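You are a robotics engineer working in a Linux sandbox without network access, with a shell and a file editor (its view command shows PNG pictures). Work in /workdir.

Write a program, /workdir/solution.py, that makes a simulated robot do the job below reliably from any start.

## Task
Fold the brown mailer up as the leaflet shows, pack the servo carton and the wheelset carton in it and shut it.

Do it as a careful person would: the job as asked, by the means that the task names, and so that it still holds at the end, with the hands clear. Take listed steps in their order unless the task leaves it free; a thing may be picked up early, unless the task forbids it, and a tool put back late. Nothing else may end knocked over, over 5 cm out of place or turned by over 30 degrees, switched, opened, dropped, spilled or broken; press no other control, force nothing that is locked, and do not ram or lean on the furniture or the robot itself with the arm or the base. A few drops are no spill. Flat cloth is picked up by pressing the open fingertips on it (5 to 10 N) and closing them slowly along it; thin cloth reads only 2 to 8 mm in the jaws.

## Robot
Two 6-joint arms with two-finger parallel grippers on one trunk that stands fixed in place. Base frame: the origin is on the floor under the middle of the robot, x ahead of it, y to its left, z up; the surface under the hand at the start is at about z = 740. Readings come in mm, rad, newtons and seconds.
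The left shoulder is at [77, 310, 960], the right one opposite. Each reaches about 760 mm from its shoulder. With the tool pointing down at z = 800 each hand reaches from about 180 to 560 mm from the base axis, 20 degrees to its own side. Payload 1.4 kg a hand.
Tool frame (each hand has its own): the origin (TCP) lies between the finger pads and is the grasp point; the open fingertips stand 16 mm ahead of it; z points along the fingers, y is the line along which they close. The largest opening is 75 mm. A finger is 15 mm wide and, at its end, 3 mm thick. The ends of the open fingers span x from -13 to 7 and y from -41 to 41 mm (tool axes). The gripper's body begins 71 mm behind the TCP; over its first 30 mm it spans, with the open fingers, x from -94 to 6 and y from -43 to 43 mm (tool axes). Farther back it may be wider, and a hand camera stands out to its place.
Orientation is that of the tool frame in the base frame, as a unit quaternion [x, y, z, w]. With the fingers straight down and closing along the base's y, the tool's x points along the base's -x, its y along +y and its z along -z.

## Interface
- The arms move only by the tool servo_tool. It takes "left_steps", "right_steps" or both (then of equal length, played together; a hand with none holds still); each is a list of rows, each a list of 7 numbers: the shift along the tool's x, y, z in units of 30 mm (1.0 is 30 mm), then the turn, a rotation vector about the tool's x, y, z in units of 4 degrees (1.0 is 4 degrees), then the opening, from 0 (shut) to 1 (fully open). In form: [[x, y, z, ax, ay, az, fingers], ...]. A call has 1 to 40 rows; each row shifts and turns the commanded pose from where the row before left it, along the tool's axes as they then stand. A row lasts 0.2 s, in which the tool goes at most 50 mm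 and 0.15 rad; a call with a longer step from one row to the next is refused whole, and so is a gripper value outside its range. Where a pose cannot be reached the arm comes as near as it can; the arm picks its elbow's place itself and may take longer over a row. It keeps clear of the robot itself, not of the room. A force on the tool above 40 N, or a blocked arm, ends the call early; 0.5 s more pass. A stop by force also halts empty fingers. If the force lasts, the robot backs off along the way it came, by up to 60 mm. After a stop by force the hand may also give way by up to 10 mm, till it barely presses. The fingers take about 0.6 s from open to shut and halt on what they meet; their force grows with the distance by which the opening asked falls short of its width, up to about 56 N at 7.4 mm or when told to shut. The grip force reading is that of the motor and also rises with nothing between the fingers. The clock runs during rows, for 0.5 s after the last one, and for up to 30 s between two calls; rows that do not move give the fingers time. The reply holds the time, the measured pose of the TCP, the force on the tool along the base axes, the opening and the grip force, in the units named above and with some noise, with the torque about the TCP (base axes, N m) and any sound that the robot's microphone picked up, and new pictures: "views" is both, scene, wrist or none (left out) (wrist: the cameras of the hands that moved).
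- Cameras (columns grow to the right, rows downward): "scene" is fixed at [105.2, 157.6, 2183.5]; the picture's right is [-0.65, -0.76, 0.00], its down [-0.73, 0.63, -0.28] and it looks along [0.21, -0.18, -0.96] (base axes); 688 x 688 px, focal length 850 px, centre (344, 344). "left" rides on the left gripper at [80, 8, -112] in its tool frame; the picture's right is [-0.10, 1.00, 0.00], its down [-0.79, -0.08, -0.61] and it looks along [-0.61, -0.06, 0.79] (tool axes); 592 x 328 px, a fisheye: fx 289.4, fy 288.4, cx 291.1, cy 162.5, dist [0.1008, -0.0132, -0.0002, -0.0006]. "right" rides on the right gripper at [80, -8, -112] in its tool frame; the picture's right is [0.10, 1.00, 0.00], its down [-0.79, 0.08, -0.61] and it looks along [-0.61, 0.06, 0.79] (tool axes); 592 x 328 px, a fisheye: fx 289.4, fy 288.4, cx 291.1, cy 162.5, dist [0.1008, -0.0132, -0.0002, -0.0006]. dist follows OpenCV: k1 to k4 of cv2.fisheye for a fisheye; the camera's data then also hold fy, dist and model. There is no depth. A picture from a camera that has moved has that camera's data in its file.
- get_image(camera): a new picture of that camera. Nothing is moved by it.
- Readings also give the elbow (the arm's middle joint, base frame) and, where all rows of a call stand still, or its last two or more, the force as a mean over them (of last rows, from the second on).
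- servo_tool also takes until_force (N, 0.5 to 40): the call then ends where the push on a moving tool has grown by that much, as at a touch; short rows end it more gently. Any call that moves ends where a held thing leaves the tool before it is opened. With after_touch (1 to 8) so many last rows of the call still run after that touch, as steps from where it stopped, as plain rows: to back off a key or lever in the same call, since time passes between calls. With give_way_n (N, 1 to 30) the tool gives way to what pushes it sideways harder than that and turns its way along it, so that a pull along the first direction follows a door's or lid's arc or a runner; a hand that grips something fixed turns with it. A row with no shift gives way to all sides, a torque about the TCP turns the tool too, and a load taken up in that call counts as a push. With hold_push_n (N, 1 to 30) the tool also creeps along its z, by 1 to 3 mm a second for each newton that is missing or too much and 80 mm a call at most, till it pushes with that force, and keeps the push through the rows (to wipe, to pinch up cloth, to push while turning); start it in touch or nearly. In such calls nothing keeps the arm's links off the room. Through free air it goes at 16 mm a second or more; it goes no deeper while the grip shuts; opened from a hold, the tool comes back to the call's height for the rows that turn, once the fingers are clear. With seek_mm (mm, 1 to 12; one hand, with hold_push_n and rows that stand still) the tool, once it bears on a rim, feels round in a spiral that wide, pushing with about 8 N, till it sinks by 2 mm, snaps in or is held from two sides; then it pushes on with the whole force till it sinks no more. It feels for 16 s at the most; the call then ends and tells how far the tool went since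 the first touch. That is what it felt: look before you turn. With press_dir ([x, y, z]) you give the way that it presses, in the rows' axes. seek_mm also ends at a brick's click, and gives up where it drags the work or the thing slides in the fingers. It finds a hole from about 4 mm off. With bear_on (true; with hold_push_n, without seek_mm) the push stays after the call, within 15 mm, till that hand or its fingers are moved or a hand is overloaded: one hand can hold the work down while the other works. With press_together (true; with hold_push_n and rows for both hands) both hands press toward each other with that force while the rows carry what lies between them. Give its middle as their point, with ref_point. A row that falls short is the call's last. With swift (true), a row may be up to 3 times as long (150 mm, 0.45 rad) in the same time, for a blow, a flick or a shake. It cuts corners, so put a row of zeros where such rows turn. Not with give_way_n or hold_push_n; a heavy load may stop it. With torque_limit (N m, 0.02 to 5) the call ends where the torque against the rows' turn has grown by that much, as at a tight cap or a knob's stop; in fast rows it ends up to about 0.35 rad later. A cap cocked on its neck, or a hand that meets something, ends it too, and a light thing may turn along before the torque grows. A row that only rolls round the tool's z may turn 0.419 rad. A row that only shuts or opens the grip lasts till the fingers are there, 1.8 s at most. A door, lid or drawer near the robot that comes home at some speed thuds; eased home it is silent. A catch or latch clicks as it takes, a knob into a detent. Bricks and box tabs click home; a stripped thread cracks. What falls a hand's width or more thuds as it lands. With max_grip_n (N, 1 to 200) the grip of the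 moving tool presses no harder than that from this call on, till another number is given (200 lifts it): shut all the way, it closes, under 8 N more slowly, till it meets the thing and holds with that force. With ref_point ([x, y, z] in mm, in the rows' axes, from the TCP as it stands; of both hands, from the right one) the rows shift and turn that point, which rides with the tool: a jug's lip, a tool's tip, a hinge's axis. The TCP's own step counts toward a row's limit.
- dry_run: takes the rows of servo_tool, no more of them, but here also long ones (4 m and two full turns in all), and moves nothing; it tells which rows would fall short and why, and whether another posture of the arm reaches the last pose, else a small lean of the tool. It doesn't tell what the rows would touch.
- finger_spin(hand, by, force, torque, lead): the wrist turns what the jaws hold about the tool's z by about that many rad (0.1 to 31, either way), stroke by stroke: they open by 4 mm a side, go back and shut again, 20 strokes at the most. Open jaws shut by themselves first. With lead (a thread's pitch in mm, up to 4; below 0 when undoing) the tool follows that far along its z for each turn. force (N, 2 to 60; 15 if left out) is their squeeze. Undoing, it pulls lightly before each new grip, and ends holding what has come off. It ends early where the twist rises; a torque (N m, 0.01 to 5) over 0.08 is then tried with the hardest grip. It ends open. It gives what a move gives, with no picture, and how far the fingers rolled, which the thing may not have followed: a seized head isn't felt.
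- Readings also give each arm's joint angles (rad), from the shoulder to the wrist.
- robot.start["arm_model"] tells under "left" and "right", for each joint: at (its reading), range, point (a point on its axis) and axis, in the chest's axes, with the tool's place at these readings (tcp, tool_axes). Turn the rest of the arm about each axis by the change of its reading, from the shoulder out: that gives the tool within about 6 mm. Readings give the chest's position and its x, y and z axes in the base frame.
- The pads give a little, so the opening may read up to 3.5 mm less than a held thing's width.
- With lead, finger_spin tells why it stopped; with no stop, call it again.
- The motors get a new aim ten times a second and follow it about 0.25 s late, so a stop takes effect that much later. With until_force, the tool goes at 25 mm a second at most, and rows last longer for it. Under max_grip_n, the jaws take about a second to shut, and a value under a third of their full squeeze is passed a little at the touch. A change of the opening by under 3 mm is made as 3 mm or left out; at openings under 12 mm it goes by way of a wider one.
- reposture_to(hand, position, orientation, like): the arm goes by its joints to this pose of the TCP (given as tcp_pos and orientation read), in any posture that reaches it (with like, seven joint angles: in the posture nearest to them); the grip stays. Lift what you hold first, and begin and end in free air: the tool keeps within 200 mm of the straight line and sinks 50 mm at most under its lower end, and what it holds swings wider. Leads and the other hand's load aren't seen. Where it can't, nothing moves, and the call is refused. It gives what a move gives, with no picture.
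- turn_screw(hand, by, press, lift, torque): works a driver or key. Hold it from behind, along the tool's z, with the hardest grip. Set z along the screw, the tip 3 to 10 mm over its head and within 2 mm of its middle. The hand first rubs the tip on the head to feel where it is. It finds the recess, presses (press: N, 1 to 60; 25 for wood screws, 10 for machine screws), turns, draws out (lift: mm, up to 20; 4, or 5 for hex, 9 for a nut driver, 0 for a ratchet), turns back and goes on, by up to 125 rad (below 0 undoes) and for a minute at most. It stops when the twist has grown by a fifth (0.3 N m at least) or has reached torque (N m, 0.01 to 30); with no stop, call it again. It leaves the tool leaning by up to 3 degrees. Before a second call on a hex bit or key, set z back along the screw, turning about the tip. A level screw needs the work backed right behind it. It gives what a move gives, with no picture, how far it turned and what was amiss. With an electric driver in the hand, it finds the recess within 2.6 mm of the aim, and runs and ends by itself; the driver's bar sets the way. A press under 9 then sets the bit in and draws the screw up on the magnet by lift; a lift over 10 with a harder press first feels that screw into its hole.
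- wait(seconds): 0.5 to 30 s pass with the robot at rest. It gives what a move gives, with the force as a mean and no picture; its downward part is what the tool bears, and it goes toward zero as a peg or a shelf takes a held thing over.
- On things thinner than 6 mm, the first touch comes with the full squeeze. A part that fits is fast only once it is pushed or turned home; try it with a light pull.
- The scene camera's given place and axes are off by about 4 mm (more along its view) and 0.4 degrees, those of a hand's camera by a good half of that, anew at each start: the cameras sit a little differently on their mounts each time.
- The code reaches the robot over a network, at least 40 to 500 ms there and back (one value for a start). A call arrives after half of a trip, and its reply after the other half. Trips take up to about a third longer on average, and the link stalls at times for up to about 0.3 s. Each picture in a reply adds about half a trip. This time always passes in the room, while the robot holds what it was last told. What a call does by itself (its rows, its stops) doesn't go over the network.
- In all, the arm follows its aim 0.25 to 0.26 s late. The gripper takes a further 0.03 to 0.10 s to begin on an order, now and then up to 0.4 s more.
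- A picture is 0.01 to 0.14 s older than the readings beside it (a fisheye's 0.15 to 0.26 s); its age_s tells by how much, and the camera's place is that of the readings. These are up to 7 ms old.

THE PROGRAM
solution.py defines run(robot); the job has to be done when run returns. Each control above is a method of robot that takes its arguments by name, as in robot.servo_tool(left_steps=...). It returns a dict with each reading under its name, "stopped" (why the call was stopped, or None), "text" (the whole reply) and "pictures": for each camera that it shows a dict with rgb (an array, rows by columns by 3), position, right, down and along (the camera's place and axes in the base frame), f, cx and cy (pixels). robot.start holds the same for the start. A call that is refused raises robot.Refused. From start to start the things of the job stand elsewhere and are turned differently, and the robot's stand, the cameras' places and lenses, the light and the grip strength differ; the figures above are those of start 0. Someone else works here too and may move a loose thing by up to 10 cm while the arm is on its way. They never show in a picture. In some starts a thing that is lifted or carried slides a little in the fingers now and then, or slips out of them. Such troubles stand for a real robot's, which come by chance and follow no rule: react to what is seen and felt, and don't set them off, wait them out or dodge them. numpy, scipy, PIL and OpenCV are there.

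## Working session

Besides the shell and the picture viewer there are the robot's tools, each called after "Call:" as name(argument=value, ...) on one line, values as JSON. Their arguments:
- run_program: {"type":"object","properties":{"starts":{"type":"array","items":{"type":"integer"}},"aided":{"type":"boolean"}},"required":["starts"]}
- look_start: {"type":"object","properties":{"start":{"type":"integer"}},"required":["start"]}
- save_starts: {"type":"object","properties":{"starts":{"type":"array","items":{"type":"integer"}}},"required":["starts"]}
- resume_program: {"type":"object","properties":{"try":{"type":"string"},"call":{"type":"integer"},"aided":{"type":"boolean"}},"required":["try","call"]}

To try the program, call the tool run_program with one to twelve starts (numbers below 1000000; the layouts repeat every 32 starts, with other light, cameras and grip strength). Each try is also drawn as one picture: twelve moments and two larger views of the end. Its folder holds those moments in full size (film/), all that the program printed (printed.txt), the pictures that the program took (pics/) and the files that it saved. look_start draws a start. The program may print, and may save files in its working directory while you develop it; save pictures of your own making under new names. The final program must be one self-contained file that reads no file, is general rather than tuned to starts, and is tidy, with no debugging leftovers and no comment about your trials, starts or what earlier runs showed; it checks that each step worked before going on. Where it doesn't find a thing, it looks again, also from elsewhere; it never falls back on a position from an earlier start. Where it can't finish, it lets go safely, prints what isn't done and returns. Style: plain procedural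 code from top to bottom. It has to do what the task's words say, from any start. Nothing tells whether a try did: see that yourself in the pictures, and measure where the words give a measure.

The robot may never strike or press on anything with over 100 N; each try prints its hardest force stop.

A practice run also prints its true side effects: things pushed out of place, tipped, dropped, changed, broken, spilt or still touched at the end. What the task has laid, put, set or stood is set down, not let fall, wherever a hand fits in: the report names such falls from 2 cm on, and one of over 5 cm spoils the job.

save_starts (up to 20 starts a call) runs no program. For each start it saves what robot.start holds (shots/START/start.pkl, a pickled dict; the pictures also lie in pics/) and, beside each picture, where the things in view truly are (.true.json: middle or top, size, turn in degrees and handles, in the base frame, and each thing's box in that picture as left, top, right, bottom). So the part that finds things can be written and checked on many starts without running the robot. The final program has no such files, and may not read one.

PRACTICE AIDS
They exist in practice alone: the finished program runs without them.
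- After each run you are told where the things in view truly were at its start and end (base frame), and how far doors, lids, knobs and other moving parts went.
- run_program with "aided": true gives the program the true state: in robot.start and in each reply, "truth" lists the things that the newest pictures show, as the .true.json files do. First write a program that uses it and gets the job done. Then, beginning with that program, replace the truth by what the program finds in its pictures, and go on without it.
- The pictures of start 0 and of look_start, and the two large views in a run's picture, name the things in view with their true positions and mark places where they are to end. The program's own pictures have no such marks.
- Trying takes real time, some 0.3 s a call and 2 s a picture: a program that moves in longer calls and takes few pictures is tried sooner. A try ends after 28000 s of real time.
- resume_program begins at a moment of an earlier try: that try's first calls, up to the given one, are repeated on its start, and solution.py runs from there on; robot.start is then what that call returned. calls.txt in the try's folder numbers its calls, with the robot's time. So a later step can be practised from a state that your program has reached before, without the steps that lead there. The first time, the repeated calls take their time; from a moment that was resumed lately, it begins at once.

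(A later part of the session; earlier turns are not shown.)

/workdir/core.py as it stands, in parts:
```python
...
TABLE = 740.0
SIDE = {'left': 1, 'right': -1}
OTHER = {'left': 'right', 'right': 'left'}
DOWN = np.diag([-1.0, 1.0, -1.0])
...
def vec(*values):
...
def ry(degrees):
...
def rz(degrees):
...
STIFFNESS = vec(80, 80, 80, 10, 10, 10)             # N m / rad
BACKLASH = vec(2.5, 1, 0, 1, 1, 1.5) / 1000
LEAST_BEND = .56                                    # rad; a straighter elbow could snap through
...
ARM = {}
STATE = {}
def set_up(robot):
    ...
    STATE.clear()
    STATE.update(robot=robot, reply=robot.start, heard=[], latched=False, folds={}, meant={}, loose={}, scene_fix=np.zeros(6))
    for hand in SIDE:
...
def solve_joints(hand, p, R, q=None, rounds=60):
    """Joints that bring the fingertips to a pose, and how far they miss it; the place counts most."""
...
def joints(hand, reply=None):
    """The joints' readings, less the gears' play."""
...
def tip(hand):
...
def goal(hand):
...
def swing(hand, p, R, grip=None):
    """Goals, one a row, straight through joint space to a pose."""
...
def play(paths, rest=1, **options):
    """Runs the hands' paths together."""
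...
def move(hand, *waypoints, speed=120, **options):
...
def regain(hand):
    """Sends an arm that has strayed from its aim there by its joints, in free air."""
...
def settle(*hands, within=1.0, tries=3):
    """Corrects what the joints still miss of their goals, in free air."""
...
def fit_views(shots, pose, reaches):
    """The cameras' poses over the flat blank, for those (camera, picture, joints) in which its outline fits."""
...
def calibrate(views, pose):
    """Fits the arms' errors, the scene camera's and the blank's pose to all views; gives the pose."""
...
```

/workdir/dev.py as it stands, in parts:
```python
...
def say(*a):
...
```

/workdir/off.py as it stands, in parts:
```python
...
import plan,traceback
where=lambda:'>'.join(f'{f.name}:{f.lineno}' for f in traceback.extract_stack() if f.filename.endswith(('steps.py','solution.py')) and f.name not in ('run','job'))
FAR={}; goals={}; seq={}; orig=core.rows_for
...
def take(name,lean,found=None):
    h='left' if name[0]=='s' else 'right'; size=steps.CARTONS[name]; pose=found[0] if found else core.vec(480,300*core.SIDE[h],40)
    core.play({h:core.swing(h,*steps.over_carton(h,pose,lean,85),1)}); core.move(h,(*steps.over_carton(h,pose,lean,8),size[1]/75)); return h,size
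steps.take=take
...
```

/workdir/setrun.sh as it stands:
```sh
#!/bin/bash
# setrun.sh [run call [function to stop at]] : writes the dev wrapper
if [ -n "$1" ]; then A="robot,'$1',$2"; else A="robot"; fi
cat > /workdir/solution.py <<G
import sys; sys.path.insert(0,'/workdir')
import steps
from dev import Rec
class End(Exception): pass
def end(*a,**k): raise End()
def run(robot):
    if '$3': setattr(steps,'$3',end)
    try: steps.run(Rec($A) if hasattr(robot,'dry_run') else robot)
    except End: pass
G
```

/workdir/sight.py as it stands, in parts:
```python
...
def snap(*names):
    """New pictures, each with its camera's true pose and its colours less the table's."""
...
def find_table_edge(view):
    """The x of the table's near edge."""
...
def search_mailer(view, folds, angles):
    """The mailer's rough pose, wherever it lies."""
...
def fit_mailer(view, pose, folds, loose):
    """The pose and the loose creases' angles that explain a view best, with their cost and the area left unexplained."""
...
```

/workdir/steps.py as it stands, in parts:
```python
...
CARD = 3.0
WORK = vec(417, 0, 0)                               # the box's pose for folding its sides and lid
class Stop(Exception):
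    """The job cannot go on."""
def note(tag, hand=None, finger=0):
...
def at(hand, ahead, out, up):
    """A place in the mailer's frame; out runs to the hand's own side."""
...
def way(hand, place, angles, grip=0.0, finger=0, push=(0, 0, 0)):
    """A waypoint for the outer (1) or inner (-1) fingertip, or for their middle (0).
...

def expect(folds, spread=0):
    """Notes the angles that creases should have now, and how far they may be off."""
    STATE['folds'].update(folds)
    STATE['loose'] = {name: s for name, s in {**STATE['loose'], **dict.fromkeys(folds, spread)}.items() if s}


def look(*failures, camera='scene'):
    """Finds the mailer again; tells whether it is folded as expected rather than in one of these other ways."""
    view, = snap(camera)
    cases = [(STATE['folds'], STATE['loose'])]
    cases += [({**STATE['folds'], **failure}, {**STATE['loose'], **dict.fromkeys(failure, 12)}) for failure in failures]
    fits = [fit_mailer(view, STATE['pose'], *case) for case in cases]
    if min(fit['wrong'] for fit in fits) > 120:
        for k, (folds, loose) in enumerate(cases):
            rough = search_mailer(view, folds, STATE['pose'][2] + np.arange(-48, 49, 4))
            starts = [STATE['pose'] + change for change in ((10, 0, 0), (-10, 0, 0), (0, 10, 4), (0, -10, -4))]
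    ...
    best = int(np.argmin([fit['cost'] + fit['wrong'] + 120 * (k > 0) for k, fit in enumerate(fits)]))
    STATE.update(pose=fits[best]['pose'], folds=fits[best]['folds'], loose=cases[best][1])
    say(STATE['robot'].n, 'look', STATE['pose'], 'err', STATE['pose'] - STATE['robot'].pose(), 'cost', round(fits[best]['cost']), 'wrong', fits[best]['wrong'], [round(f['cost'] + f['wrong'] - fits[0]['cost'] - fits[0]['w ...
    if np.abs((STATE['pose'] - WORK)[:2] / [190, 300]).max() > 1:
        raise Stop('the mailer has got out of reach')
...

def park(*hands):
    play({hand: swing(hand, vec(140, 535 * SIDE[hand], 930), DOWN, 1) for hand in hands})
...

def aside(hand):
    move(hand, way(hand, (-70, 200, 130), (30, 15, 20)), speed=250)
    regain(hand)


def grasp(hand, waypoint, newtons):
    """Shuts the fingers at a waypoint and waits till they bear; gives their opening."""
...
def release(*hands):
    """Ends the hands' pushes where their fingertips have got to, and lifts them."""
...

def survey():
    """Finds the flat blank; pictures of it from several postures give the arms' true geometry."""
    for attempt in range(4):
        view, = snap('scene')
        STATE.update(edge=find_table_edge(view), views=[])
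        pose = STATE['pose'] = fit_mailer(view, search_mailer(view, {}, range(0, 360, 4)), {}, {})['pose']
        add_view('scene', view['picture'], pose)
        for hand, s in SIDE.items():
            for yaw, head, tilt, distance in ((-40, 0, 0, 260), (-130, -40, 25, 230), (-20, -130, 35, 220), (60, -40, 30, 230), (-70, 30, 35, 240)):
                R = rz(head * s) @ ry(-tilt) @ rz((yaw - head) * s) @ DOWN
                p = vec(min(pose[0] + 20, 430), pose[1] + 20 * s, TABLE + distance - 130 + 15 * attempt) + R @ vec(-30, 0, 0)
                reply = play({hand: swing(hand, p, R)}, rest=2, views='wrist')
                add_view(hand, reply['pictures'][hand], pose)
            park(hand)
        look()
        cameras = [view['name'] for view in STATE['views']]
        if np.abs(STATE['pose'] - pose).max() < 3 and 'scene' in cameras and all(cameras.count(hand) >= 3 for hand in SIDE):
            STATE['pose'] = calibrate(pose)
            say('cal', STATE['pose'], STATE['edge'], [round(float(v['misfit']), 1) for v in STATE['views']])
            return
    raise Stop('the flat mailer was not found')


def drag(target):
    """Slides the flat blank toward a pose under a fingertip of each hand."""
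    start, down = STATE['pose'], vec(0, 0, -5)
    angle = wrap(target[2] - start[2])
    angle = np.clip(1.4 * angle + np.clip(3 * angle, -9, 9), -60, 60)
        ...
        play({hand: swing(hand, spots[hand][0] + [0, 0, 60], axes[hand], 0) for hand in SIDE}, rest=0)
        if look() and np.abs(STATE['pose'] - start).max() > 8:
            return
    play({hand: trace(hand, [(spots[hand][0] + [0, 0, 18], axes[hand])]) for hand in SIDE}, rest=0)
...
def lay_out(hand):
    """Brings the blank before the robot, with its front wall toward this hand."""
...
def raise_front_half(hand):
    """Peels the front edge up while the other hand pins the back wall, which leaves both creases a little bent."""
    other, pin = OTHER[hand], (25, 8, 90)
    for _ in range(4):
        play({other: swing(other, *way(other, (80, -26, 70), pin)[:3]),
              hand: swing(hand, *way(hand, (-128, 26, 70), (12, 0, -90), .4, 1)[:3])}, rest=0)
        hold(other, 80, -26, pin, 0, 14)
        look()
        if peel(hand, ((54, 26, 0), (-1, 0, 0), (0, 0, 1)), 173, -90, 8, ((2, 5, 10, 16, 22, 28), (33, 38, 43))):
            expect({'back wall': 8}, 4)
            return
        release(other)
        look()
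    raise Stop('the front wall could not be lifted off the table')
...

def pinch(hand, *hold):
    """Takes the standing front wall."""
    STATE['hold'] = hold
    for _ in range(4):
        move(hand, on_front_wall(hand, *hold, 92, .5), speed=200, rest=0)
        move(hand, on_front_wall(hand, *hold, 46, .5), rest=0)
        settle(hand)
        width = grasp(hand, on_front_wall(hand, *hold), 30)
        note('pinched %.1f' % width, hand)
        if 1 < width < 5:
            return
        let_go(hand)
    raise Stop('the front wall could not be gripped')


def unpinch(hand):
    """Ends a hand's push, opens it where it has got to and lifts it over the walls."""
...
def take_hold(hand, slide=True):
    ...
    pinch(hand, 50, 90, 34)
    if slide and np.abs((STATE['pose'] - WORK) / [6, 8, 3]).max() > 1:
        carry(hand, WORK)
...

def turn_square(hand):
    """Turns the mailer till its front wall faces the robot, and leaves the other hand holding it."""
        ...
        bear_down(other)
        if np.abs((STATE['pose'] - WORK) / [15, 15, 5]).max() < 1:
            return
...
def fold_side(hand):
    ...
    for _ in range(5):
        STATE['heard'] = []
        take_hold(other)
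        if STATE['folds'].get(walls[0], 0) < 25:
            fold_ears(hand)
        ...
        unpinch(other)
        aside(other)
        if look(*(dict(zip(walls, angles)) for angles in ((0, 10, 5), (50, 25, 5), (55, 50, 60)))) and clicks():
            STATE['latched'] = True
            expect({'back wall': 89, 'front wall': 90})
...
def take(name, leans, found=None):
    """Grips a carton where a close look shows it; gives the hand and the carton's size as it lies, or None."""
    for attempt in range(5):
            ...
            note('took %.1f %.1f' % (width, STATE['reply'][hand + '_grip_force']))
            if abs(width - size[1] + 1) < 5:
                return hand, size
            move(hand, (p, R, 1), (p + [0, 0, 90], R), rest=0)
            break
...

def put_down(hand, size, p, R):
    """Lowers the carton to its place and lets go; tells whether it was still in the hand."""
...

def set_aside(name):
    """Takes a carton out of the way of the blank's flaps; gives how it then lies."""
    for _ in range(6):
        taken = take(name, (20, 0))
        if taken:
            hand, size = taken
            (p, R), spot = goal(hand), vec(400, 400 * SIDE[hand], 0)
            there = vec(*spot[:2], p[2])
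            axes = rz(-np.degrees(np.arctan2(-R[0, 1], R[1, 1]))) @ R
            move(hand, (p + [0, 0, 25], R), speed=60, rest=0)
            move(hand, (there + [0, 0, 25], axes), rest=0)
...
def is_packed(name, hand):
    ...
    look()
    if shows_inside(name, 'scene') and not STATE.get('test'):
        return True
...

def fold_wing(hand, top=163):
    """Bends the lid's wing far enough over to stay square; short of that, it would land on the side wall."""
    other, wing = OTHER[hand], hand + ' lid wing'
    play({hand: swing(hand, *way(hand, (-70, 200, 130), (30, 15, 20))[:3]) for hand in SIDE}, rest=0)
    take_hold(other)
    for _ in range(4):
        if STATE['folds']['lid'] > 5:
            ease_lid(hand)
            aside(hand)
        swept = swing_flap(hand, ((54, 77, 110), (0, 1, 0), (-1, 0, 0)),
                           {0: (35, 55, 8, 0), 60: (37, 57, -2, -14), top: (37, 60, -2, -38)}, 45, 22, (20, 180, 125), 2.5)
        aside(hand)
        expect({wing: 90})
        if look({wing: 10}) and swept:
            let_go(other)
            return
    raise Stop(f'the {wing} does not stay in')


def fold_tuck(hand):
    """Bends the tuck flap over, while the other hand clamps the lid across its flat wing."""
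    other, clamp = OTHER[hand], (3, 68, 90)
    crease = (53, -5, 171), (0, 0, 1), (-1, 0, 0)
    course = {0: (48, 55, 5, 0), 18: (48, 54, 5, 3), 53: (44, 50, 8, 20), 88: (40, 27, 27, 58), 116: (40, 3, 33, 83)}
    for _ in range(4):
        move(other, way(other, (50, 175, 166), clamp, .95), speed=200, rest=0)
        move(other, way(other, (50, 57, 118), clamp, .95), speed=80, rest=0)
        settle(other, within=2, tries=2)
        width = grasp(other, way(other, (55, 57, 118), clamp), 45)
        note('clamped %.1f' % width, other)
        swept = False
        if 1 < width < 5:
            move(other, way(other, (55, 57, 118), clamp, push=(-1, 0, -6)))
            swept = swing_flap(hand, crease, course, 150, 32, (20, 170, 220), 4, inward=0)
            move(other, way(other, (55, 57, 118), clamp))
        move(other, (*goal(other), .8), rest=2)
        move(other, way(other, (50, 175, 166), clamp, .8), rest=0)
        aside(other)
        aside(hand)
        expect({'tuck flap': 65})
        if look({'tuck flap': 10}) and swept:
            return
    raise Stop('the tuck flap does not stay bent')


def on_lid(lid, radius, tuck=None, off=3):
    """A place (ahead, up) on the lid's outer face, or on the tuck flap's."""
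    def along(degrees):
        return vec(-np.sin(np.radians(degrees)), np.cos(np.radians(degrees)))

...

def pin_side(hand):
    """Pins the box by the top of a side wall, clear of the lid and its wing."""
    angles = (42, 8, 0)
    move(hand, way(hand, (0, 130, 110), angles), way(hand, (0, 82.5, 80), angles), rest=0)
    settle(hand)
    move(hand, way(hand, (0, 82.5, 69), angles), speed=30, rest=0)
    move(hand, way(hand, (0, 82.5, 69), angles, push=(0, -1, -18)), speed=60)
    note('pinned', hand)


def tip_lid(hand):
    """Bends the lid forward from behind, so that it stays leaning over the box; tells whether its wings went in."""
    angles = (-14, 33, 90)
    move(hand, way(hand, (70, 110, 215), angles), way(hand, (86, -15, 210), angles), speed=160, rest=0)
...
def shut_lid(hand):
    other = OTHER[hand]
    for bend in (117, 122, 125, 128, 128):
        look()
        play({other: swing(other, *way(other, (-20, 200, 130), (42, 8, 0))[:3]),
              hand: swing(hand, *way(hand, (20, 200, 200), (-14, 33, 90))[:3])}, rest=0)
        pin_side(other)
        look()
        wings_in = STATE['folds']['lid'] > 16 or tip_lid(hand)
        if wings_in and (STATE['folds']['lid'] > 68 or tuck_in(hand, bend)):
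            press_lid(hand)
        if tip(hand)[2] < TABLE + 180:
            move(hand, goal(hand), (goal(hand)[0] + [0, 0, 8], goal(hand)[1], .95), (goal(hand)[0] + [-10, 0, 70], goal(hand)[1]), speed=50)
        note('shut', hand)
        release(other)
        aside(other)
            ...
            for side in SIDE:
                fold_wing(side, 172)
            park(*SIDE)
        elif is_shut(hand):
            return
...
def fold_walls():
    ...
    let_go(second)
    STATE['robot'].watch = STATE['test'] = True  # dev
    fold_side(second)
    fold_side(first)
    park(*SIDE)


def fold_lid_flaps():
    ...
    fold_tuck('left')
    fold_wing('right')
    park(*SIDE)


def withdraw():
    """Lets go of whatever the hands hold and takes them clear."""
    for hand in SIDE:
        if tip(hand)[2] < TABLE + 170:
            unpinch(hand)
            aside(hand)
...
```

```bash
cd /workdir && cat > e2.py <<'E'
from sub import *
F='steps.py'
sub('core.py','BACKLASH = vec(2.5,','BACKLASH = vec(3,')
fn(F,'expect','''
def expect(folds, spread=0):
    """Notes the angles that creases should have now, and how far they may be off."""
    STATE['folds'].update(folds)
    STATE['meant'].update(folds)
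    STATE['loose'] = {name: s for name, s in {**STATE['loose'], **dict.fromkeys(folds, spread)}.items() if s}
''')
sub(F,'''    cases = [(STATE['folds'], STATE['loose'])]
    cases += [({**STATE['folds'], **failure}, {**STATE['loose'], **dict.fromkeys(failure, 12)}) for failure in failures]
    fits = [fit_mailer(view, STATE['pose'], *case) for case in cases]
''','''    cases = [(failure, {**STATE['loose'], **dict.fromkeys(failure, 12)}) for failure in ({}, *failures)]
    fits = [fit_mailer(view, STATE['pose'], {**STATE['folds'], **failure}, loose) for failure, loose in cases]
''')
sub(F,'''        for k, (folds, loose) in enumerate(cases):
''','''        for k, (failure, loose) in enumerate(cases):
            folds = {**STATE['meant'], **failure}
''')
sub(F,'''loose=cases[best][1])
''','''loose=cases[best][1])
    STATE['meant'].update(cases[best][0])
''')
sub(F,'''def park(*hands):''','''def is_near(pose, limits):
    return np.abs((STATE['pose'] - pose) / limits).max() < 1


def stays(limits=(20, 20, 8)):
    """Looks whether the mailer still lies where it did."""
    before = STATE['pose']
    look()
    return is_near(before, limits)


def park(*hands):''')
sub(F,'''def aside(hand):
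    move(hand, way(hand, (-70, 200, 130), (30, 15, 20)), speed=250)
    regain(hand)
''','''def beside(hand):
    return way(hand, (-70, 200, 130), (30, 15, 20))


def draw_near(*hands):
    play({hand: swing(hand, *beside(hand)[:3]) for hand in hands}, rest=0)


def aside(hand):
    move(hand, beside(hand), speed=250)
    regain(hand)
''')
fn(F,'survey','''
def survey():
    """Finds the flat blank; pictures of it from several postures give the arms' true geometry."""
    for attempt in range(4):
        view, = snap('scene')
        STATE['edge'] = find_table_edge(view)
        pose = STATE['pose'] = fit_mailer(view, search_mailer(view, {}, range(0, 360, 4)), {}, {})['pose']
        shots = [('scene', view['picture'], None)]
        for hand, s in SIDE.items():
            for yaw, head, tilt, height in ((-40, 0, 0, 130), (-130, -40, 25, 100), (-20, -130, 35, 90), (60, -40, 30, 100), (-70, 30, 35, 110)):
                R = rz(head * s) @ ry(-tilt) @ rz((yaw - head) * s) @ DOWN
                p = vec(min(pose[0] + 20, 430), pose[1] + 20 * s, TABLE + height + 15 * attempt) - 30 * R[:, 0]
                while solve_joints(hand, p, R)[0][2] < 1.1:
                    p[:2] += .05 * (ARM[hand]['points'][0] - p)[:2]
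                picture = play({hand: swing(hand, p, R)}, rest=2, views='wrist')['pictures'][hand]
                shots.append((hand, picture, joints(hand)))
            park(hand)
        if stays(3):
            for reaches in ((40, 30, 25, 15, 8, 4, 3, 3), (15, 8, 4, 3, 3)):
                views = fit_views(shots, STATE['pose'], reaches)
                STATE['pose'] = calibrate(views, STATE['pose'])
            cameras = [view['name'] for view in views]
            say('cal', STATE['pose'], STATE['edge'], [round(float(v['misfit']), 1) for v in views])
            if 'scene' in cameras and all(cameras.count(hand) >= 3 for hand in SIDE):
                return
    raise Stop('the flat mailer was not found')
''')
sub(F,'''        if look() and np.abs(STATE['pose'] - start).max() > 8:
''','''        if not stays(8):
''')
sub(F,'''        hold(other, 80, -26, pin, 0, 14)
        look()
        if peel(''','''        hold(other, 80, -26, pin, 0, 14)
        if not stays():
            release(other)
            park(*SIDE)
            lay_out(hand)
            continue
        if peel(''')
sub(F,'''    other, pin = OTHER[hand], (25, 8, 90)
    for _ in range(4):''','''    other, pin = OTHER[hand], (25, 8, 90)
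    for _ in range(6):''')
fn(F,'pinch','''
def pinch(hand, *hold):
    """Takes the standing front wall."""
    STATE['hold'] = hold
    for _ in range(6):
        move(hand, on_front_wall(hand, *hold, 92, .5), speed=200, rest=0)
        if stays():
            move(hand, on_front_wall(hand, *hold, 46, .5), rest=0)
            settle(hand)
            width = grasp(hand, on_front_wall(hand, *hold), 30)
            note('pinched %.1f' % width, hand)
            if stays() and 1 < width < 5:
                return
            let_go(hand)
    raise Stop('the front wall could not be gripped')
''')
sub(F,'''    if slide and np.abs((STATE['pose'] - WORK) / [6, 8, 3]).max() > 1:''','''    if slide and not is_near(WORK, (6, 8, 3)):''')
sub(F,'''        if np.abs((STATE['pose'] - WORK) / [15, 15, 5]).max() < 1:''','''        if is_near(WORK, (15, 15, 5)):''')
sub(F,'''def turn_square(hand):''','''def square_up(hand):
    """Slides the open box back into place if it has been moved."""
    look()
    for _ in range(3):
        if is_near(WORK, (20, 25, 8)) or STATE['folds']['lid'] > 16:
            return
        draw_near(hand)
        take_hold(hand)
        let_go(hand)
        park(hand)


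def turn_square(hand):''')
sub(F,'''        STATE['heard'] = []
        take_hold(other)''','''        STATE['heard'] = []
        draw_near(*SIDE)
        take_hold(other)''')
sub(F,'''        aside(other)
        if look(*(dict(zip''','''        aside(other)
        park(*SIDE)
        if look(*(dict(zip''')
fn(F,'put_down','''
def lower(hand, p, R):
    """Lowers the carton to its place; tells whether nothing was in its way."""
    move(hand, (p + [0, 0, 12], R), speed=100, rest=0)
    return not move(hand, (p - [0, 0, 2], R), speed=30)['stopped'] and tip(hand)[2] < p[2] + 8


def leave(hand, size):
    """Lets go of the lowered carton; tells whether it was still in the hand."""
    (p, R), width = goal(hand), STATE['reply'][hand + '_width']
    note('put %.1f' % width, hand)
    move(hand, (p, R, (size[1] + 9) / 75), rest=2)
    move(hand, (p + [0, 0, 97], R), speed=100, rest=0)
    return width > size[1] - 6


def put_aside(hand, size):
    """Sets the lifted carton down beyond the blank's flaps; gives how it then lies, or None."""
    R, spot = goal(hand)[1], vec(400, 400 * SIDE[hand], 0)
    there, axes = vec(*spot[:2], TABLE + size[2] - 12), rz(-np.degrees(np.arctan2(-R[0, 1], R[1, 1]))) @ R
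    move(hand, (there + [0, 0, 25], axes), rest=0)
    lower(hand, there, axes)
    kept = leave(hand, size)
    park(hand)
    return (spot, size) if kept else None
''')
fn(F,'set_aside','''
def set_aside(name):
    """Takes a carton out of the way; gives how it then lies."""
    for _ in range(6):
        taken = take(name, (20, 0))
        lying = taken and put_aside(*taken)
        if lying:
            return lying
    raise Stop(f'the {name} does not stay in the fingers')
''')
sub(F,'''            if abs(width - size[1] + 1) < 5:
                return hand, size''','''            if abs(width - size[1] + 1) < 5:
                move(hand, (p + [0, 0, 25], R), speed=60, rest=0)
                return hand, size''')
sub(F,'"""Grips a carton where a close look shows it;','"""Picks a carton up where a close look shows it;')
fn(F,'pack','''
def lay_in(hand, size):
    """Lowers the lifted carton into its half of the box; tells whether it got there."""
    for _ in range(3):
        square_up(OTHER[hand])
        there, axes = way(hand, (3, 27, CARD + size[2] - 12), (0, 32, 0))[:2]
        route = [(at(hand, 0, 230, 35), axes), (at(hand, 0, 150, 95), axes), (there + [0, 0, 85], axes)]
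        move(hand, *route, rest=0)
        settle(hand, within=2, tries=1)
        if stays((10, 10, 6)) and lower(hand, there, axes) and stays((12, 12, 8)):
            return True
        move(hand, route[2], (vec(400, 320 * SIDE[hand], TABLE + 95), axes), (vec(400, 400 * SIDE[hand], TABLE + 35), axes))
    return False


def pack(name, lying):
    """Packs a carton that has been set aside."""
    for _ in range(4):
        taken = take(name, (32,), lying)
        if taken and lay_in(*taken):
            hand = taken[0]
            leave(*taken)
            aside(hand)
            park(hand)
            if is_packed(name, hand):
                return
        elif taken:
            put_aside(*taken)
        if abs((locate(name)[0] - STATE['pose'])[:2] @ rz(STATE['pose'][2])[:2, :2] / [60, 95]).max() < 1:
            return
        lying = set_aside(name)
    raise Stop(f'the {name} is not in the box')
''')
fn(F,'fold_wing','''
def fold_wing(hand, top=163):
    """Bends the lid's wing far enough over to stay square; short of that, it would land on the side wall."""
    other, wing = OTHER[hand], hand + ' lid wing'
    for _ in range(4):
        draw_near(*SIDE)
        take_hold(other)
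        if STATE['folds']['lid'] > 5:
            ease_lid(hand)
            aside(hand)
        swept = swing_flap(hand, ((54, 77, 104), (0, 1, 0), (-1, 0, 0)),
                           {0: (37, 55, 8, 0), 60: (39, 57, -2, -14), top: (39, 60, -2, -38)}, 45, 22, (20, 180, 125), 2.5)
        aside(hand)
        unpinch(other)
        aside(other)
        park(*SIDE)
        expect({wing: 90})
        if look({wing: 10}) and swept:
            return
    raise Stop(f'the {wing} does not stay in')
''')
fn(F,'fold_tuck','''
def fold_tuck(hand):
    """Bends the tuck flap over, while the other hand clamps the lid across its flat wing."""
    other, clamp = OTHER[hand], (3, 68, 90)
    crease = (53, -5, 171), (0, 0, 1), (-1, 0, 0)
    course = {0: (42, 55, 5, 0), 18: (42, 54, 5, 3), 53: (41, 50, 8, 20), 88: (40, 27, 27, 58), 116: (40, 3, 33, 83)}
    for _ in range(5):
        square_up(other)
        draw_near(*SIDE)
        clear, swept = way(other, (50, 175, 166), clamp, .95), None
        move(other, clear, speed=200, rest=0)
        if stays():
            move(other, way(other, (50, 57, 118), clamp, .95), speed=80, rest=0)
            settle(other, within=2, tries=2)
            width = grasp(other, way(other, (55, 57, 118), clamp), 45)
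            note('clamped %.1f' % width, other)
            if stays() and 1 < width < 5:
                move(other, way(other, (55, 57, 118), clamp, push=(-1, 0, -6)))
                swept = swing_flap(hand, crease, course, 150, 32, (20, 170, 220), 4, inward=0)
                move(other, way(other, (55, 57, 118), clamp))
                expect({'tuck flap': 65})
            move(other, (*goal(other), .8), rest=2)
            move(other, clear, rest=0)
        aside(other)
        aside(hand)
        park(*SIDE)
        if look({'tuck flap': 10}) and swept:
            return
    raise Stop('the tuck flap does not stay bent')
''')
fn(F,'pin_side','''
def pin_side(hand):
    """Pins the box by the top of a side wall, clear of the lid and its wing; tells whether the box was still there."""
    angles = (42, 8, 0)
    move(hand, way(hand, (0, 130, 110), angles), way(hand, (0, 82.5, 80), angles), rest=0)
    settle(hand)
    if not stays((8, 3, 4)):
        return False
    move(hand, way(hand, (0, 82.5, 69), angles), speed=30, rest=0)
    move(hand, way(hand, (0, 82.5, 69), angles, push=(0, -1, -18)), speed=60)
    note('pinned', hand)
    return stays((12, 8, 6))
''')
sub(F,'''    for bend in (117, 122, 125, 128, 128):
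        look()
        play({other: swing(other, *way(other, (-20, 200, 130), (42, 8, 0))[:3]),
              hand: swing(hand, *way(hand, (20, 200, 200), (-14, 33, 90))[:3])}, rest=0)
        pin_side(other)
        look()
''','''    for bend in (117, 122, 125, 128, 128):
        for _ in range(4):
            square_up(other)
            play({other: swing(other, *way(other, (-20, 200, 130), (42, 8, 0))[:3]),
                  hand: swing(hand, *way(hand, (20, 200, 200), (-14, 33, 90))[:3])}, rest=0)
            if pin_side(other):
                break
            release(other)
            aside(other)
            park(*SIDE)
        else:
            raise Stop('the box could not be pinned')
''')
sub(F,'''                fold_wing(side, 172)
            park(*SIDE)
''','''                fold_wing(side, 172)
''')
sub(F,'''    fold_side(first)
    park(*SIDE)
''','''    fold_side(first)
''')
sub(F,'''    fold_wing('right')
    park(*SIDE)
''','''    fold_wing('right')
''')
sub(F,'''    STATE['robot'].watch = STATE['test'] = True  # dev
''','')
sub(F," and not STATE.get('test')","")
E
python3 e2.py && ./setrun.sh && python3 - <<'E'
from sub import *
sub('off.py',"core.move(h,(*steps.over_carton(h,pose,lean,8),size[1]/75)); return h,size","core.move(h,(*steps.over_carton(h,pose,lean,8),size[1]/75)); core.move(h,steps.over_carton(h,pose,lean,33)); return h,size")
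E
python3 off.py 395,34,-73 - 417,0,0 | grep "REACH\|BODY\|GAP\|STOP\|Done\|Error\|^t "
```

```text
Done: the mailer is folded, packed and shut.
t 863.7999999999997
```

```bash
cd /workdir && cat > e3.py <<'E'
from sub import *
F='steps.py'
fn(F,'pin_side','''
def pin_side(hand):
    """Pins the box by the top of a side wall, clear of the lid and its wing; tells whether the box was still there."""
    angles = (42, 8, 0)
    touch, press = way(hand, (0, 82.5, 69), angles), way(hand, (0, 82.5, 69), angles, push=(0, -1, -18))
    move(hand, way(hand, (0, 130, 110), angles), way(hand, (0, 82.5, 80), angles), rest=0)
    settle(hand)
    if not stays((8, 5, 5)):
        return False
    move(hand, touch, speed=30, rest=0)
    move(hand, press, speed=60)
    note('pinned', hand)
    return stays((14, 10, 8))
''')
sub(F,'''                move(hand, (p + [0, 0, 25], R), speed=60, rest=0)
                return hand, size''','''                STATE['load'] = hand, size
                move(hand, (p + [0, 0, 25], R), speed=60, rest=0)
                return hand, size''')
sub(F,'''    note('put %.1f' % width, hand)
''','''    note('put %.1f' % width, hand)
    STATE['load'] = None
''')
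sub(F,'''    """Lets go of whatever the hands hold and takes them clear."""
''','''    """Lets go of whatever the hands hold and takes them clear."""
    if STATE['load']:
        put_aside(*STATE['load'])
''')
sub('core.py',"latched=False, folds={}","latched=False, load=None, folds={}")
E
python3 e3.py; python3 off.py 395,34,-73 - 417,0,0 | grep "REACH\|BODY\|GAP\|STOP\|Done\|Error\|^t "; cat solution.py
```

```text
Done: the mailer is folded, packed and shut.
t 863.7999999999997
import sys; sys.path.insert(0,'/workdir')
import steps
from dev import Rec
class End(Exception): pass
def end(*a,**k): raise End()
def run(robot):
    if '': setattr(steps,'',end)
    try: steps.run(Rec(robot) if hasattr(robot,'dry_run') else robot)
    except End: pass
```

Call:
run_program(starts=[8,18,26,13,29,21], aided=true)

```text
start 8: the program ran to its end; ended at 1150 s after 587 calls; force stops 0; side effects: none; picture: runs/063_start8/film.png
truly, at the start (base frame, mm): brown mailer middle [328.0, 41.0, 741.0], turned -109.0 degrees; servo carton middle [371.0, 369.0, 750.0], turned 50.0 degrees; brown mailer inside top [332.0, 40.0, 743.0], turned -109.0 degrees; wheelset carton middle [352.0, -263.0, 749.0], turned 20.0 degrees; brown mailer right outer wall middle [288.0, -73.0, 741.0], turned to -0.0 degrees (shut 90.0, open 0.0); brown mailer right back ear middle [372.0, -90.0, 741.0], turned to 0.0 degrees (shut 90.0, open 0.0); brown mailer right wall top middle [276.0, -107.0, 741.0], turned to 0.0 degrees (shut 90.0, open 0.0); brown mailer right inner wall middle [264.0, -140.0, 741.0], turned to 0.0 degrees (shut 90.0, open 0.0); brown mailer right front ear middle [212.0, -34.0, 741.0], turned to -0.0 degrees (shut 90.0, open 0.0); brown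 mailer back wall middle [410.0, 12.0, 741.0], turned to -0.0 degrees (shut 90.0, open 0.0); brown mailer right lid wing middle [456.0, -111.0, 741.0], turned to 0.0 degrees (shut 90.0, open 0.0); brown mailer front wall middle [246.0, 69.0, 741.0], turned to 0.0 degrees (shut 90.0, open 0.0); brown mailer lid middle [490.0, -16.0, 741.0], turned to -0.0 degrees (shut 90.0, open 0.0); brown mailer left back ear middle [444.0, 116.0, 741.0], turned to 0.0 degrees (shut 90.0, open 0.0); brown mailer left outer wall middle [368.0, 155.0, 741.0], turned to -0.0 degrees (shut 90.0, open 0.0); brown mailer tuck flap middle [566.0, -42.0, 741.0], turned to -0.0 degrees (shut 90.0, open 0.0)
truly, at the end (base frame, mm): brown mailer middle [411.0, 3.0, 741.0], turned -91.0 degrees; servo carton middle [409.0, 31.0, 753.0], turned 0.0 degrees
truly, parts that move: brown mailer right outer wall turns from 90 (shut) to 0 (open) degrees: -0 at the start, -0 to 90.5 on the way, 89.7 at the end; brown mailer right back ear turns from 90 (shut) to 0 (open) degrees: 0 at the start, -0.9 to 154.5 on the way, 89.5 at the end; brown mailer right wall top turns from 90 (shut) to 0 (open) degrees: 0 at the start, 0 to 80.8 on the way, 79.2 at the end; brown mailer right inner wall turns from 90 (shut) to 0 (open) degrees: 0 at the start, 0 to 125.9 on the way, 100.1 at the end; brown mailer right front ear turns from 90 (shut) to 0 (open) degrees: -0 at the start, -7.4 to 153.5 on the way, 89.5 at the end; brown mailer back wall turns from 90 (shut) to 0 (open) degrees: -0 at the start, -0 to 138.4 on the way, 91.1 at the end; brown mailer right lid wing turns from 90 (shut) to 0 (open) degrees: 0 at the start, -0.9 to 163.5 on the way, 93.2 at the end; brown mailer front wall turns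 from 90 (shut) to 0 (open) degrees: 0 at the start, -0.1 to 138.6 on the way, 89.3 at the end
Done: the mailer is folded, packed and shut.

start 18: the program ran to its end; ended at 1181 s after 584 calls; force stops 0; side effects: none; picture: runs/063_start18/film.png
truly, at the start (base frame, mm): brown mailer middle [473.0, -92.0, 741.0], turned -16.0 degrees; servo carton middle [474.0, 339.0, 750.0], turned -72.0 degrees; brown mailer inside top [475.0, -88.0, 743.0], turned -16.0 degrees; wheelset carton middle [429.0, -286.0, 749.0], turned -13.0 degrees; brown mailer left front ear middle [346.0, -144.0, 741.0], turned to -0.0 degrees (shut 90.0, open 0.0); brown mailer front wall middle [450.0, -175.0, 741.0], turned to 0.0 degrees (shut 90.0, open 0.0); brown mailer left outer wall middle [357.0, -59.0, 741.0], turned to -0.0 degrees (shut 90.0, open 0.0); brown mailer left wall top middle [323.0, -49.0, 741.0], turned to -0.0 degrees (shut 90.0, open 0.0); brown mailer left inner wall middle [289.0, -40.0, 741.0], turned to -0.0 degrees (shut 90.0, open 0.0); brown mailer right front ear middle [555.0, -204.0, 741.0], turned to -0.0 degrees (shut 90.0, open 0.0); brown mailer left back ear middle [392.0, 19.0, 741.0], turned to 0.0 degrees (shut 90.0, open 0.0); brown mailer back wall middle [497.0, -9.0, 741.0], turned to -0.0 degrees (shut 90.0, open 0.0); brown mailer right outer wall middle [590.0, -125.0, 741.0], turned to -0.0 degrees (shut 90.0, open 0.0); brown mailer right wall top middle [624.0, -135.0, 741.0], turned to 0.0 degrees (shut 90.0, open 0.0); brown mailer right back ear middle [601.0, -40.0, 741.0], turned to 0.0 degrees (shut 90.0, open 0.0); brown mailer left lid wing middle [423.0, 100.0, 741.0], turned to 0.0 degrees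 (shut 90.0, open 0.0)
truly, at the end (base frame, mm): brown mailer middle [376.0, 4.0, 741.0], turned -93.0 degrees; servo carton middle [382.0, 34.0, 753.0], turned -1.0 degrees; brown mailer inside top [380.0, 4.0, 743.0], turned -93.0 degrees
truly, parts that move: brown mailer left front ear turns from 90 (shut) to 0 (open) degrees: -0 at the start, -5.9 to 143.5 on the way, 89.5 at the end; brown mailer front wall turns from 90 (shut) to 0 (open) degrees: 0 at the start, -0.1 to 137.8 on the way, 89.2 at the end; brown mailer left outer wall turns from 90 (shut) to 0 (open) degrees: -0 at the start, -0 to 90.4 on the way, 89.6 at the end; brown mailer left wall top turns from 90 (shut) to 0 (open) degrees: -0 at the start, -0 to 81.8 on the way, 80.2 at the end; brown mailer left inner wall turns from 90 (shut) to 0 (open) degrees: -0 at the start, -0 to 113 on the way, 99 at the end; brown mailer right front ear turns from 90 (shut) to 0 (open) degrees: -0 at the start, -5.9 to 151.3 on the way, 89.5 at the end; brown mailer left back ear turns from 90 (shut) to 0 (open) degrees: 0 at the start, -0.9 to 151.1 on the way, 89.5 at the end; brown mailer back wall turns from 90 (shut) to 0 (open) degrees: -0 at the start, -0 to 138.3 on the way, 91 at the end
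Done: the mailer is folded, packed and shut.

start 26: the program ran to its end; ended at 992 s after 521 calls; force stops 0; side effects: none; picture: runs/063_start26/film.png
truly, at the start (base frame, mm): brown mailer middle [351.0, -41.0, 741.0], turned -69.0 degrees; servo carton middle [402.0, 352.0, 750.0], turned -18.0 degrees; brown mailer inside top [355.0, -39.0, 743.0], turned -69.0 degrees; wheelset carton middle [425.0, -347.0, 749.0], turned 103.0 degrees; brown mailer right outer wall middle [395.0, -153.0, 741.0], turned to -0.0 degrees (shut 90.0, open 0.0); brown mailer right front ear middle [312.0, -173.0, 741.0], turned to -0.0 degrees (shut 90.0, open 0.0); brown mailer right wall top middle [408.0, -187.0, 741.0], turned to 0.0 degrees (shut 90.0, open 0.0); brown mailer right inner wall middle [421.0, -220.0, 741.0], turned to 0.0 degrees (shut 90.0, open 0.0); brown mailer right back ear middle [470.0, -111.0, 741.0], turned to 0.0 degrees (shut 90.0, open 0.0); brown mailer front wall middle [271.0, -72.0, 741.0], turned to 0.0 degrees (shut 90.0, open 0.0); brown mailer left wall top middle [294.0, 105.0, 741.0], turned to 0.0 degrees (shut 90.0, open 0.0); brown mailer left outer wall middle [307.0, 72.0, 741.0], turned to -0.0 degrees (shut 90.0, open 0.0); brown mailer left front ear middle [232.0, 29.0, 741.0], turned to -0.0 degrees (shut 90.0, open 0.0); brown mailer left inner wall middle [281.0, 138.0, 741.0], turned to 0.0 degrees (shut 90.0, open 0.0); brown mailer back wall middle [432.0, -9.0, 741.0], turned to -0.0 degrees (shut 90.0, open 0.0); brown mailer left back ear middle [390.0, 92.0, 741.0], turned to 0.0 degrees (shut 90.0, open 0.0)
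truly, at the end (base frame, mm): brown mailer middle [422.0, 5.0, 741.0], turned -91.0 degrees; servo carton middle [422.0, 34.0, 753.0], turned 0.0 degrees
truly, parts that move: brown mailer right outer wall turns from 90 (shut) to 0 (open) degrees: -0 at the start, -0.1 to 90.4 on the way, 89.6 at the end; brown mailer right front ear turns from 90 (shut) to 0 (open) degrees: -0 at the start, -7.6 to 151.6 on the way, 89.5 at the end; brown mailer right wall top turns from 90 (shut) to 0 (open) degrees: 0 at the start, -0.1 to 98.7 on the way, 88.2 at the end; brown mailer right inner wall turns from 90 (shut) to 0 (open) degrees: 0 at the start, 0 to 107.2 on the way, 91.1 at the end; brown mailer right back ear turns from 90 (shut) to 0 (open) degrees: 0 at the start, -5.5 to 161.5 on the way, 89.5 at the end; brown mailer front wall turns from 90 (shut) to 0 (open) degrees: 0 at the start, 0 to 138.6 on the way, 89.3 at the end; brown mailer left wall top turns from 90 (shut) to 0 (open) degrees: 0 at the start, 0 to 82 on the way, 80.7 at the end; brown mailer left outer wall turns from 90 (shut) to 0 (open) degrees: -0 at the start, -0 to 90.4 on the way, 89.6 at the end
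Done: the mailer is folded, packed and shut.

start 13: the program ran to its end; ended at 1530 s after 787 calls; force stops 0; side effects: none; picture: runs/063_start13/film.png
truly, at the start (base frame, mm): brown mailer middle [443.0, -55.0, 741.0], turned 119.0 degrees; servo carton middle [435.0, 250.0, 750.0], turned 133.0 degrees; brown mailer inside top [440.0, -57.0, 743.0], turned 119.0 degrees; wheelset carton middle [513.0, -416.0, 749.0], turned -15.0 degrees; brown mailer right wall top middle [366.0, 81.0, 741.0], turned to 0.0 degrees (shut 90.0, open 0.0); brown mailer right inner wall middle [349.0, 112.0, 741.0], turned to 0.0 degrees (shut 90.0, open 0.0); brown mailer right outer wall middle [384.0, 50.0, 741.0], turned to -0.0 degrees (shut 90.0, open 0.0); brown mailer right back ear middle [316.0, -3.0, 741.0], turned to 0.0 degrees (shut 90.0, open 0.0); brown mailer right front ear middle [464.0, 81.0, 741.0], turned to -0.0 degrees (shut 90.0, open 0.0); brown mailer right lid wing middle [244.0, -52.0, 741.0], turned to 0.0 degrees (shut 90.0, open 0.0); brown mailer lid middle [294.0, -140.0, 741.0], turned to -0.0 degrees (shut 90.0, open 0.0); brown mailer tuck flap middle [223.0, -180.0, 741.0], turned to -0.0 degrees (shut 90.0, open 0.0); brown mailer left lid wing middle [344.0, -228.0, 741.0], turned to 0.0 degrees (shut 90.0, open 0.0); brown mailer back wall middle [368.0, -98.0, 741.0], turned to -0.0 degrees (shut 90.0, open 0.0); brown mailer left back ear middle [423.0, -192.0, 741.0], turned to 0.0 degrees (shut 90.0, open 0.0); brown mailer front wall middle [518.0, -13.0, 741.0], turned to 0.0 degrees (shut 90.0, open 0.0)
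truly, at the end (base frame, mm): brown mailer middle [439.0, 1.0, 741.0], turned -86.0 degrees; servo carton middle [436.0, 25.0, 753.0], turned -175.0 degrees
truly, parts that move: brown mailer right wall top turns from 90 (shut) to 0 (open) degrees: 0 at the start, 0 to 80.3 on the way, 78.4 at the end; brown mailer right inner wall turns from 90 (shut) to 0 (open) degrees: 0 at the start, 0 to 121 on the way, 100.9 at the end; brown mailer right outer wall turns from 90 (shut) to 0 (open) degrees: -0 at the start, -0 to 90.4 on the way, 89.7 at the end; brown mailer right back ear turns from 90 (shut) to 0 (open) degrees: 0 at the start, -1.1 to 157.6 on the way, 89.5 at the end; brown mailer right front ear turns from 90 (shut) to 0 (open) degrees: -0 at the start, -4.8 to 149.3 on the way, 89.5 at the end; brown mailer right lid wing turns from 90 (shut) to 0 (open) degrees: 0 at the start, -0.5 to 164.9 on the way, 94 at the end; brown mailer lid turns from 90 (shut) to 0 (open) degrees: -0 at the start, -10.2 to 86.4 on the way, 53.6 at the end; brown mailer tuck flap turns from 90 (shut) to 0 (open) degrees: -0 at the start, -1.5 to 117 on the way, 67 at the end
Stopped, because the lid does not stay shut. Not done: the lid is not shut.

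start 29: the program ran to its end; ended at 2282 s after 1112 calls; force stops 0; side effects: none; picture: runs/063_start29/film.png
truly, at the start (base frame, mm): brown mailer middle [346.0, 86.0, 741.0], turned -59.0 degrees; servo carton middle [350.0, 422.0, 750.0], turned 166.0 degrees; brown mailer inside top [349.0, 88.0, 743.0], turned -59.0 degrees; wheelset carton middle [372.0, -293.0, 749.0], turned -167.0 degrees; brown mailer right front ear middle [328.0, -51.0, 741.0], turned to -0.0 degrees (shut 90.0, open 0.0); brown mailer right outer wall middle [408.0, -18.0, 741.0], turned to -0.0 degrees (shut 90.0, open 0.0); brown mailer right wall top middle [426.0, -48.0, 741.0], turned to 0.0 degrees (shut 90.0, open 0.0); brown mailer left back ear middle [363.0, 223.0, 741.0], turned to 0.0 degrees (shut 90.0, open 0.0); brown mailer right inner wall middle [444.0, -79.0, 741.0], turned to 0.0 degrees (shut 90.0, open 0.0); brown mailer front wall middle [272.0, 42.0, 741.0], turned to 0.0 degrees (shut 90.0, open 0.0); brown mailer left lid wing middle [441.0, 261.0, 741.0], turned to 0.0 degrees (shut 90.0, open 0.0); brown mailer left wall top middle [265.0, 221.0, 741.0], turned to 0.0 degrees (shut 90.0, open 0.0); brown mailer left inner wall middle [247.0, 251.0, 741.0], turned to 0.0 degrees (shut 90.0, open 0.0); brown mailer left outer wall middle [283.0, 190.0, 741.0], turned to -0.0 degrees (shut 90.0, open 0.0); brown mailer right back ear middle [474.0, 37.0, 741.0], turned to 0.0 degrees (shut 90.0, open 0.0); brown mailer back wall middle [420.0, 131.0, 741.0], turned to -0.0 degrees (shut 90.0, open 0.0)
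truly, at the end (base frame, mm): brown mailer middle [429.0, 1.0, 741.0], turned -89.0 degrees; servo carton middle [425.0, 29.0, 753.0], turned -179.0 degrees
truly, parts that move: brown mailer right front ear turns from 90 (shut) to 0 (open) degrees: -0 at the start, -3.6 to 154.6 on the way, 89.6 at the end; brown mailer right outer wall turns from 90 (shut) to 0 (open) degrees: -0 at the start, -0 to 90.4 on the way, 89.6 at the end; brown mailer right wall top turns from 90 (shut) to 0 (open) degrees: 0 at the start, -0.2 to 98.6 on the way, 82.4 at the end; brown mailer left back ear turns from 90 (shut) to 0 (open) degrees: 0 at the start, -0.9 to 153.3 on the way, 89.5 at the end; brown mailer right inner wall turns from 90 (shut) to 0 (open) degrees: 0 at the start, 0 to 110.5 on the way, 96.9 at the end; brown mailer front wall turns from 90 (shut) to 0 (open) degrees: 0 at the start, -0.1 to 136.5 on the way, 89.4 at the end; brown mailer left lid wing turns from 90 (shut) to 0 (open) degrees: 0 at the start, 0 to 161.9 on the way, 95.2 at the end; brown mailer left wall top turns from 90 (shut) to 0 (open) degrees: 0 at the start, 0 to 80.9 on the way, 79 at the end
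Done: the mailer is folded, packed and shut.

start 21: the program ran to its end; ended at 1449 s after 776 calls; force stops 0; side effects: none; picture: runs/063_start21/film.png
truly, at the start (base frame, mm): brown mailer middle [475.0, -112.0, 741.0], turned 19.0 degrees; servo carton middle [486.0, 265.0, 750.0], turned 43.0 degrees; brown mailer inside top [473.0, -108.0, 743.0], turned 19.0 degrees; wheelset carton middle [519.0, -386.0, 749.0], turned -109.0 degrees; brown mailer left front ear middle [400.0, -228.0, 741.0], turned to -0.0 degrees (shut 90.0, open 0.0); brown mailer left wall top middle [327.0, -164.0, 741.0], turned to 0.0 degrees (shut 90.0, open 0.0); brown mailer left outer wall middle [360.0, -152.0, 741.0], turned to -0.0 degrees (shut 90.0, open 0.0); brown mailer left inner wall middle [293.0, -175.0, 741.0], turned to 0.0 degrees (shut 90.0, open 0.0); brown mailer front wall middle [503.0, -193.0, 741.0], turned to 0.0 degrees (shut 90.0, open 0.0); brown mailer left lid wing middle [323.0, 16.0, 741.0], turned to 0.0 degrees (shut 90.0, open 0.0); brown mailer tuck flap middle [391.0, 126.0, 741.0], turned to -0.0 degrees (shut 90.0, open 0.0); brown mailer left back ear middle [344.0, -68.0, 741.0], turned to 0.0 degrees (shut 90.0, open 0.0); brown mailer lid middle [418.0, 50.0, 741.0], turned to -0.0 degrees (shut 90.0, open 0.0); brown mailer back wall middle [446.0, -30.0, 741.0], turned to -0.0 degrees (shut 90.0, open 0.0); brown mailer right front ear middle [605.0, -156.0, 741.0], turned to -0.0 degrees (shut 90.0, open 0.0); brown mailer right lid wing middle [513.0, 83.0, 741.0], turned to 0.0 degrees (shut 90.0, open 0.0)
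truly, at the end (base frame, mm): brown mailer middle [445.0, 9.0, 741.0], turned -87.0 degrees; servo carton middle [440.0, 39.0, 753.0], turned 2.0 degrees; wheelset carton middle [442.0, -19.0, 752.0], turned -180.0 degrees
truly, parts that move: brown mailer left front ear turns from 90 (shut) to 0 (open) degrees: -0 at the start, -4.6 to 148.5 on the way, 89.5 at the end; brown mailer left wall top turns from 90 (shut) to 0 (open) degrees: 0 at the start, 0 to 81.3 on the way, 79.7 at the end; brown mailer left outer wall turns from 90 (shut) to 0 (open) degrees: -0 at the start, -0 to 90.4 on the way, 89.7 at the end; brown mailer left inner wall turns from 90 (shut) to 0 (open) degrees: 0 at the start, 0 to 118.3 on the way, 99.4 at the end; brown mailer front wall turns from 90 (shut) to 0 (open) degrees: 0 at the start, 0 to 137.1 on the way, 90.7 at the end; brown mailer left lid wing turns from 90 (shut) to 0 (open) degrees: 0 at the start, -0.7 to 160.8 on the way, 94.4 at the end; brown mailer tuck flap turns from 90 (shut) to 0 (open) degrees: -0 at the start, -0.1 to 110.8 on the way, 52.1 at the end; brown mailer left back ear turns from 90 (shut) to 0 (open) degrees: 0 at the start, -0.9 to 151.3 on the way, 89.5 at the end
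Stopped, because the lid does not stay shut. Not done: the lid is not shut.
```

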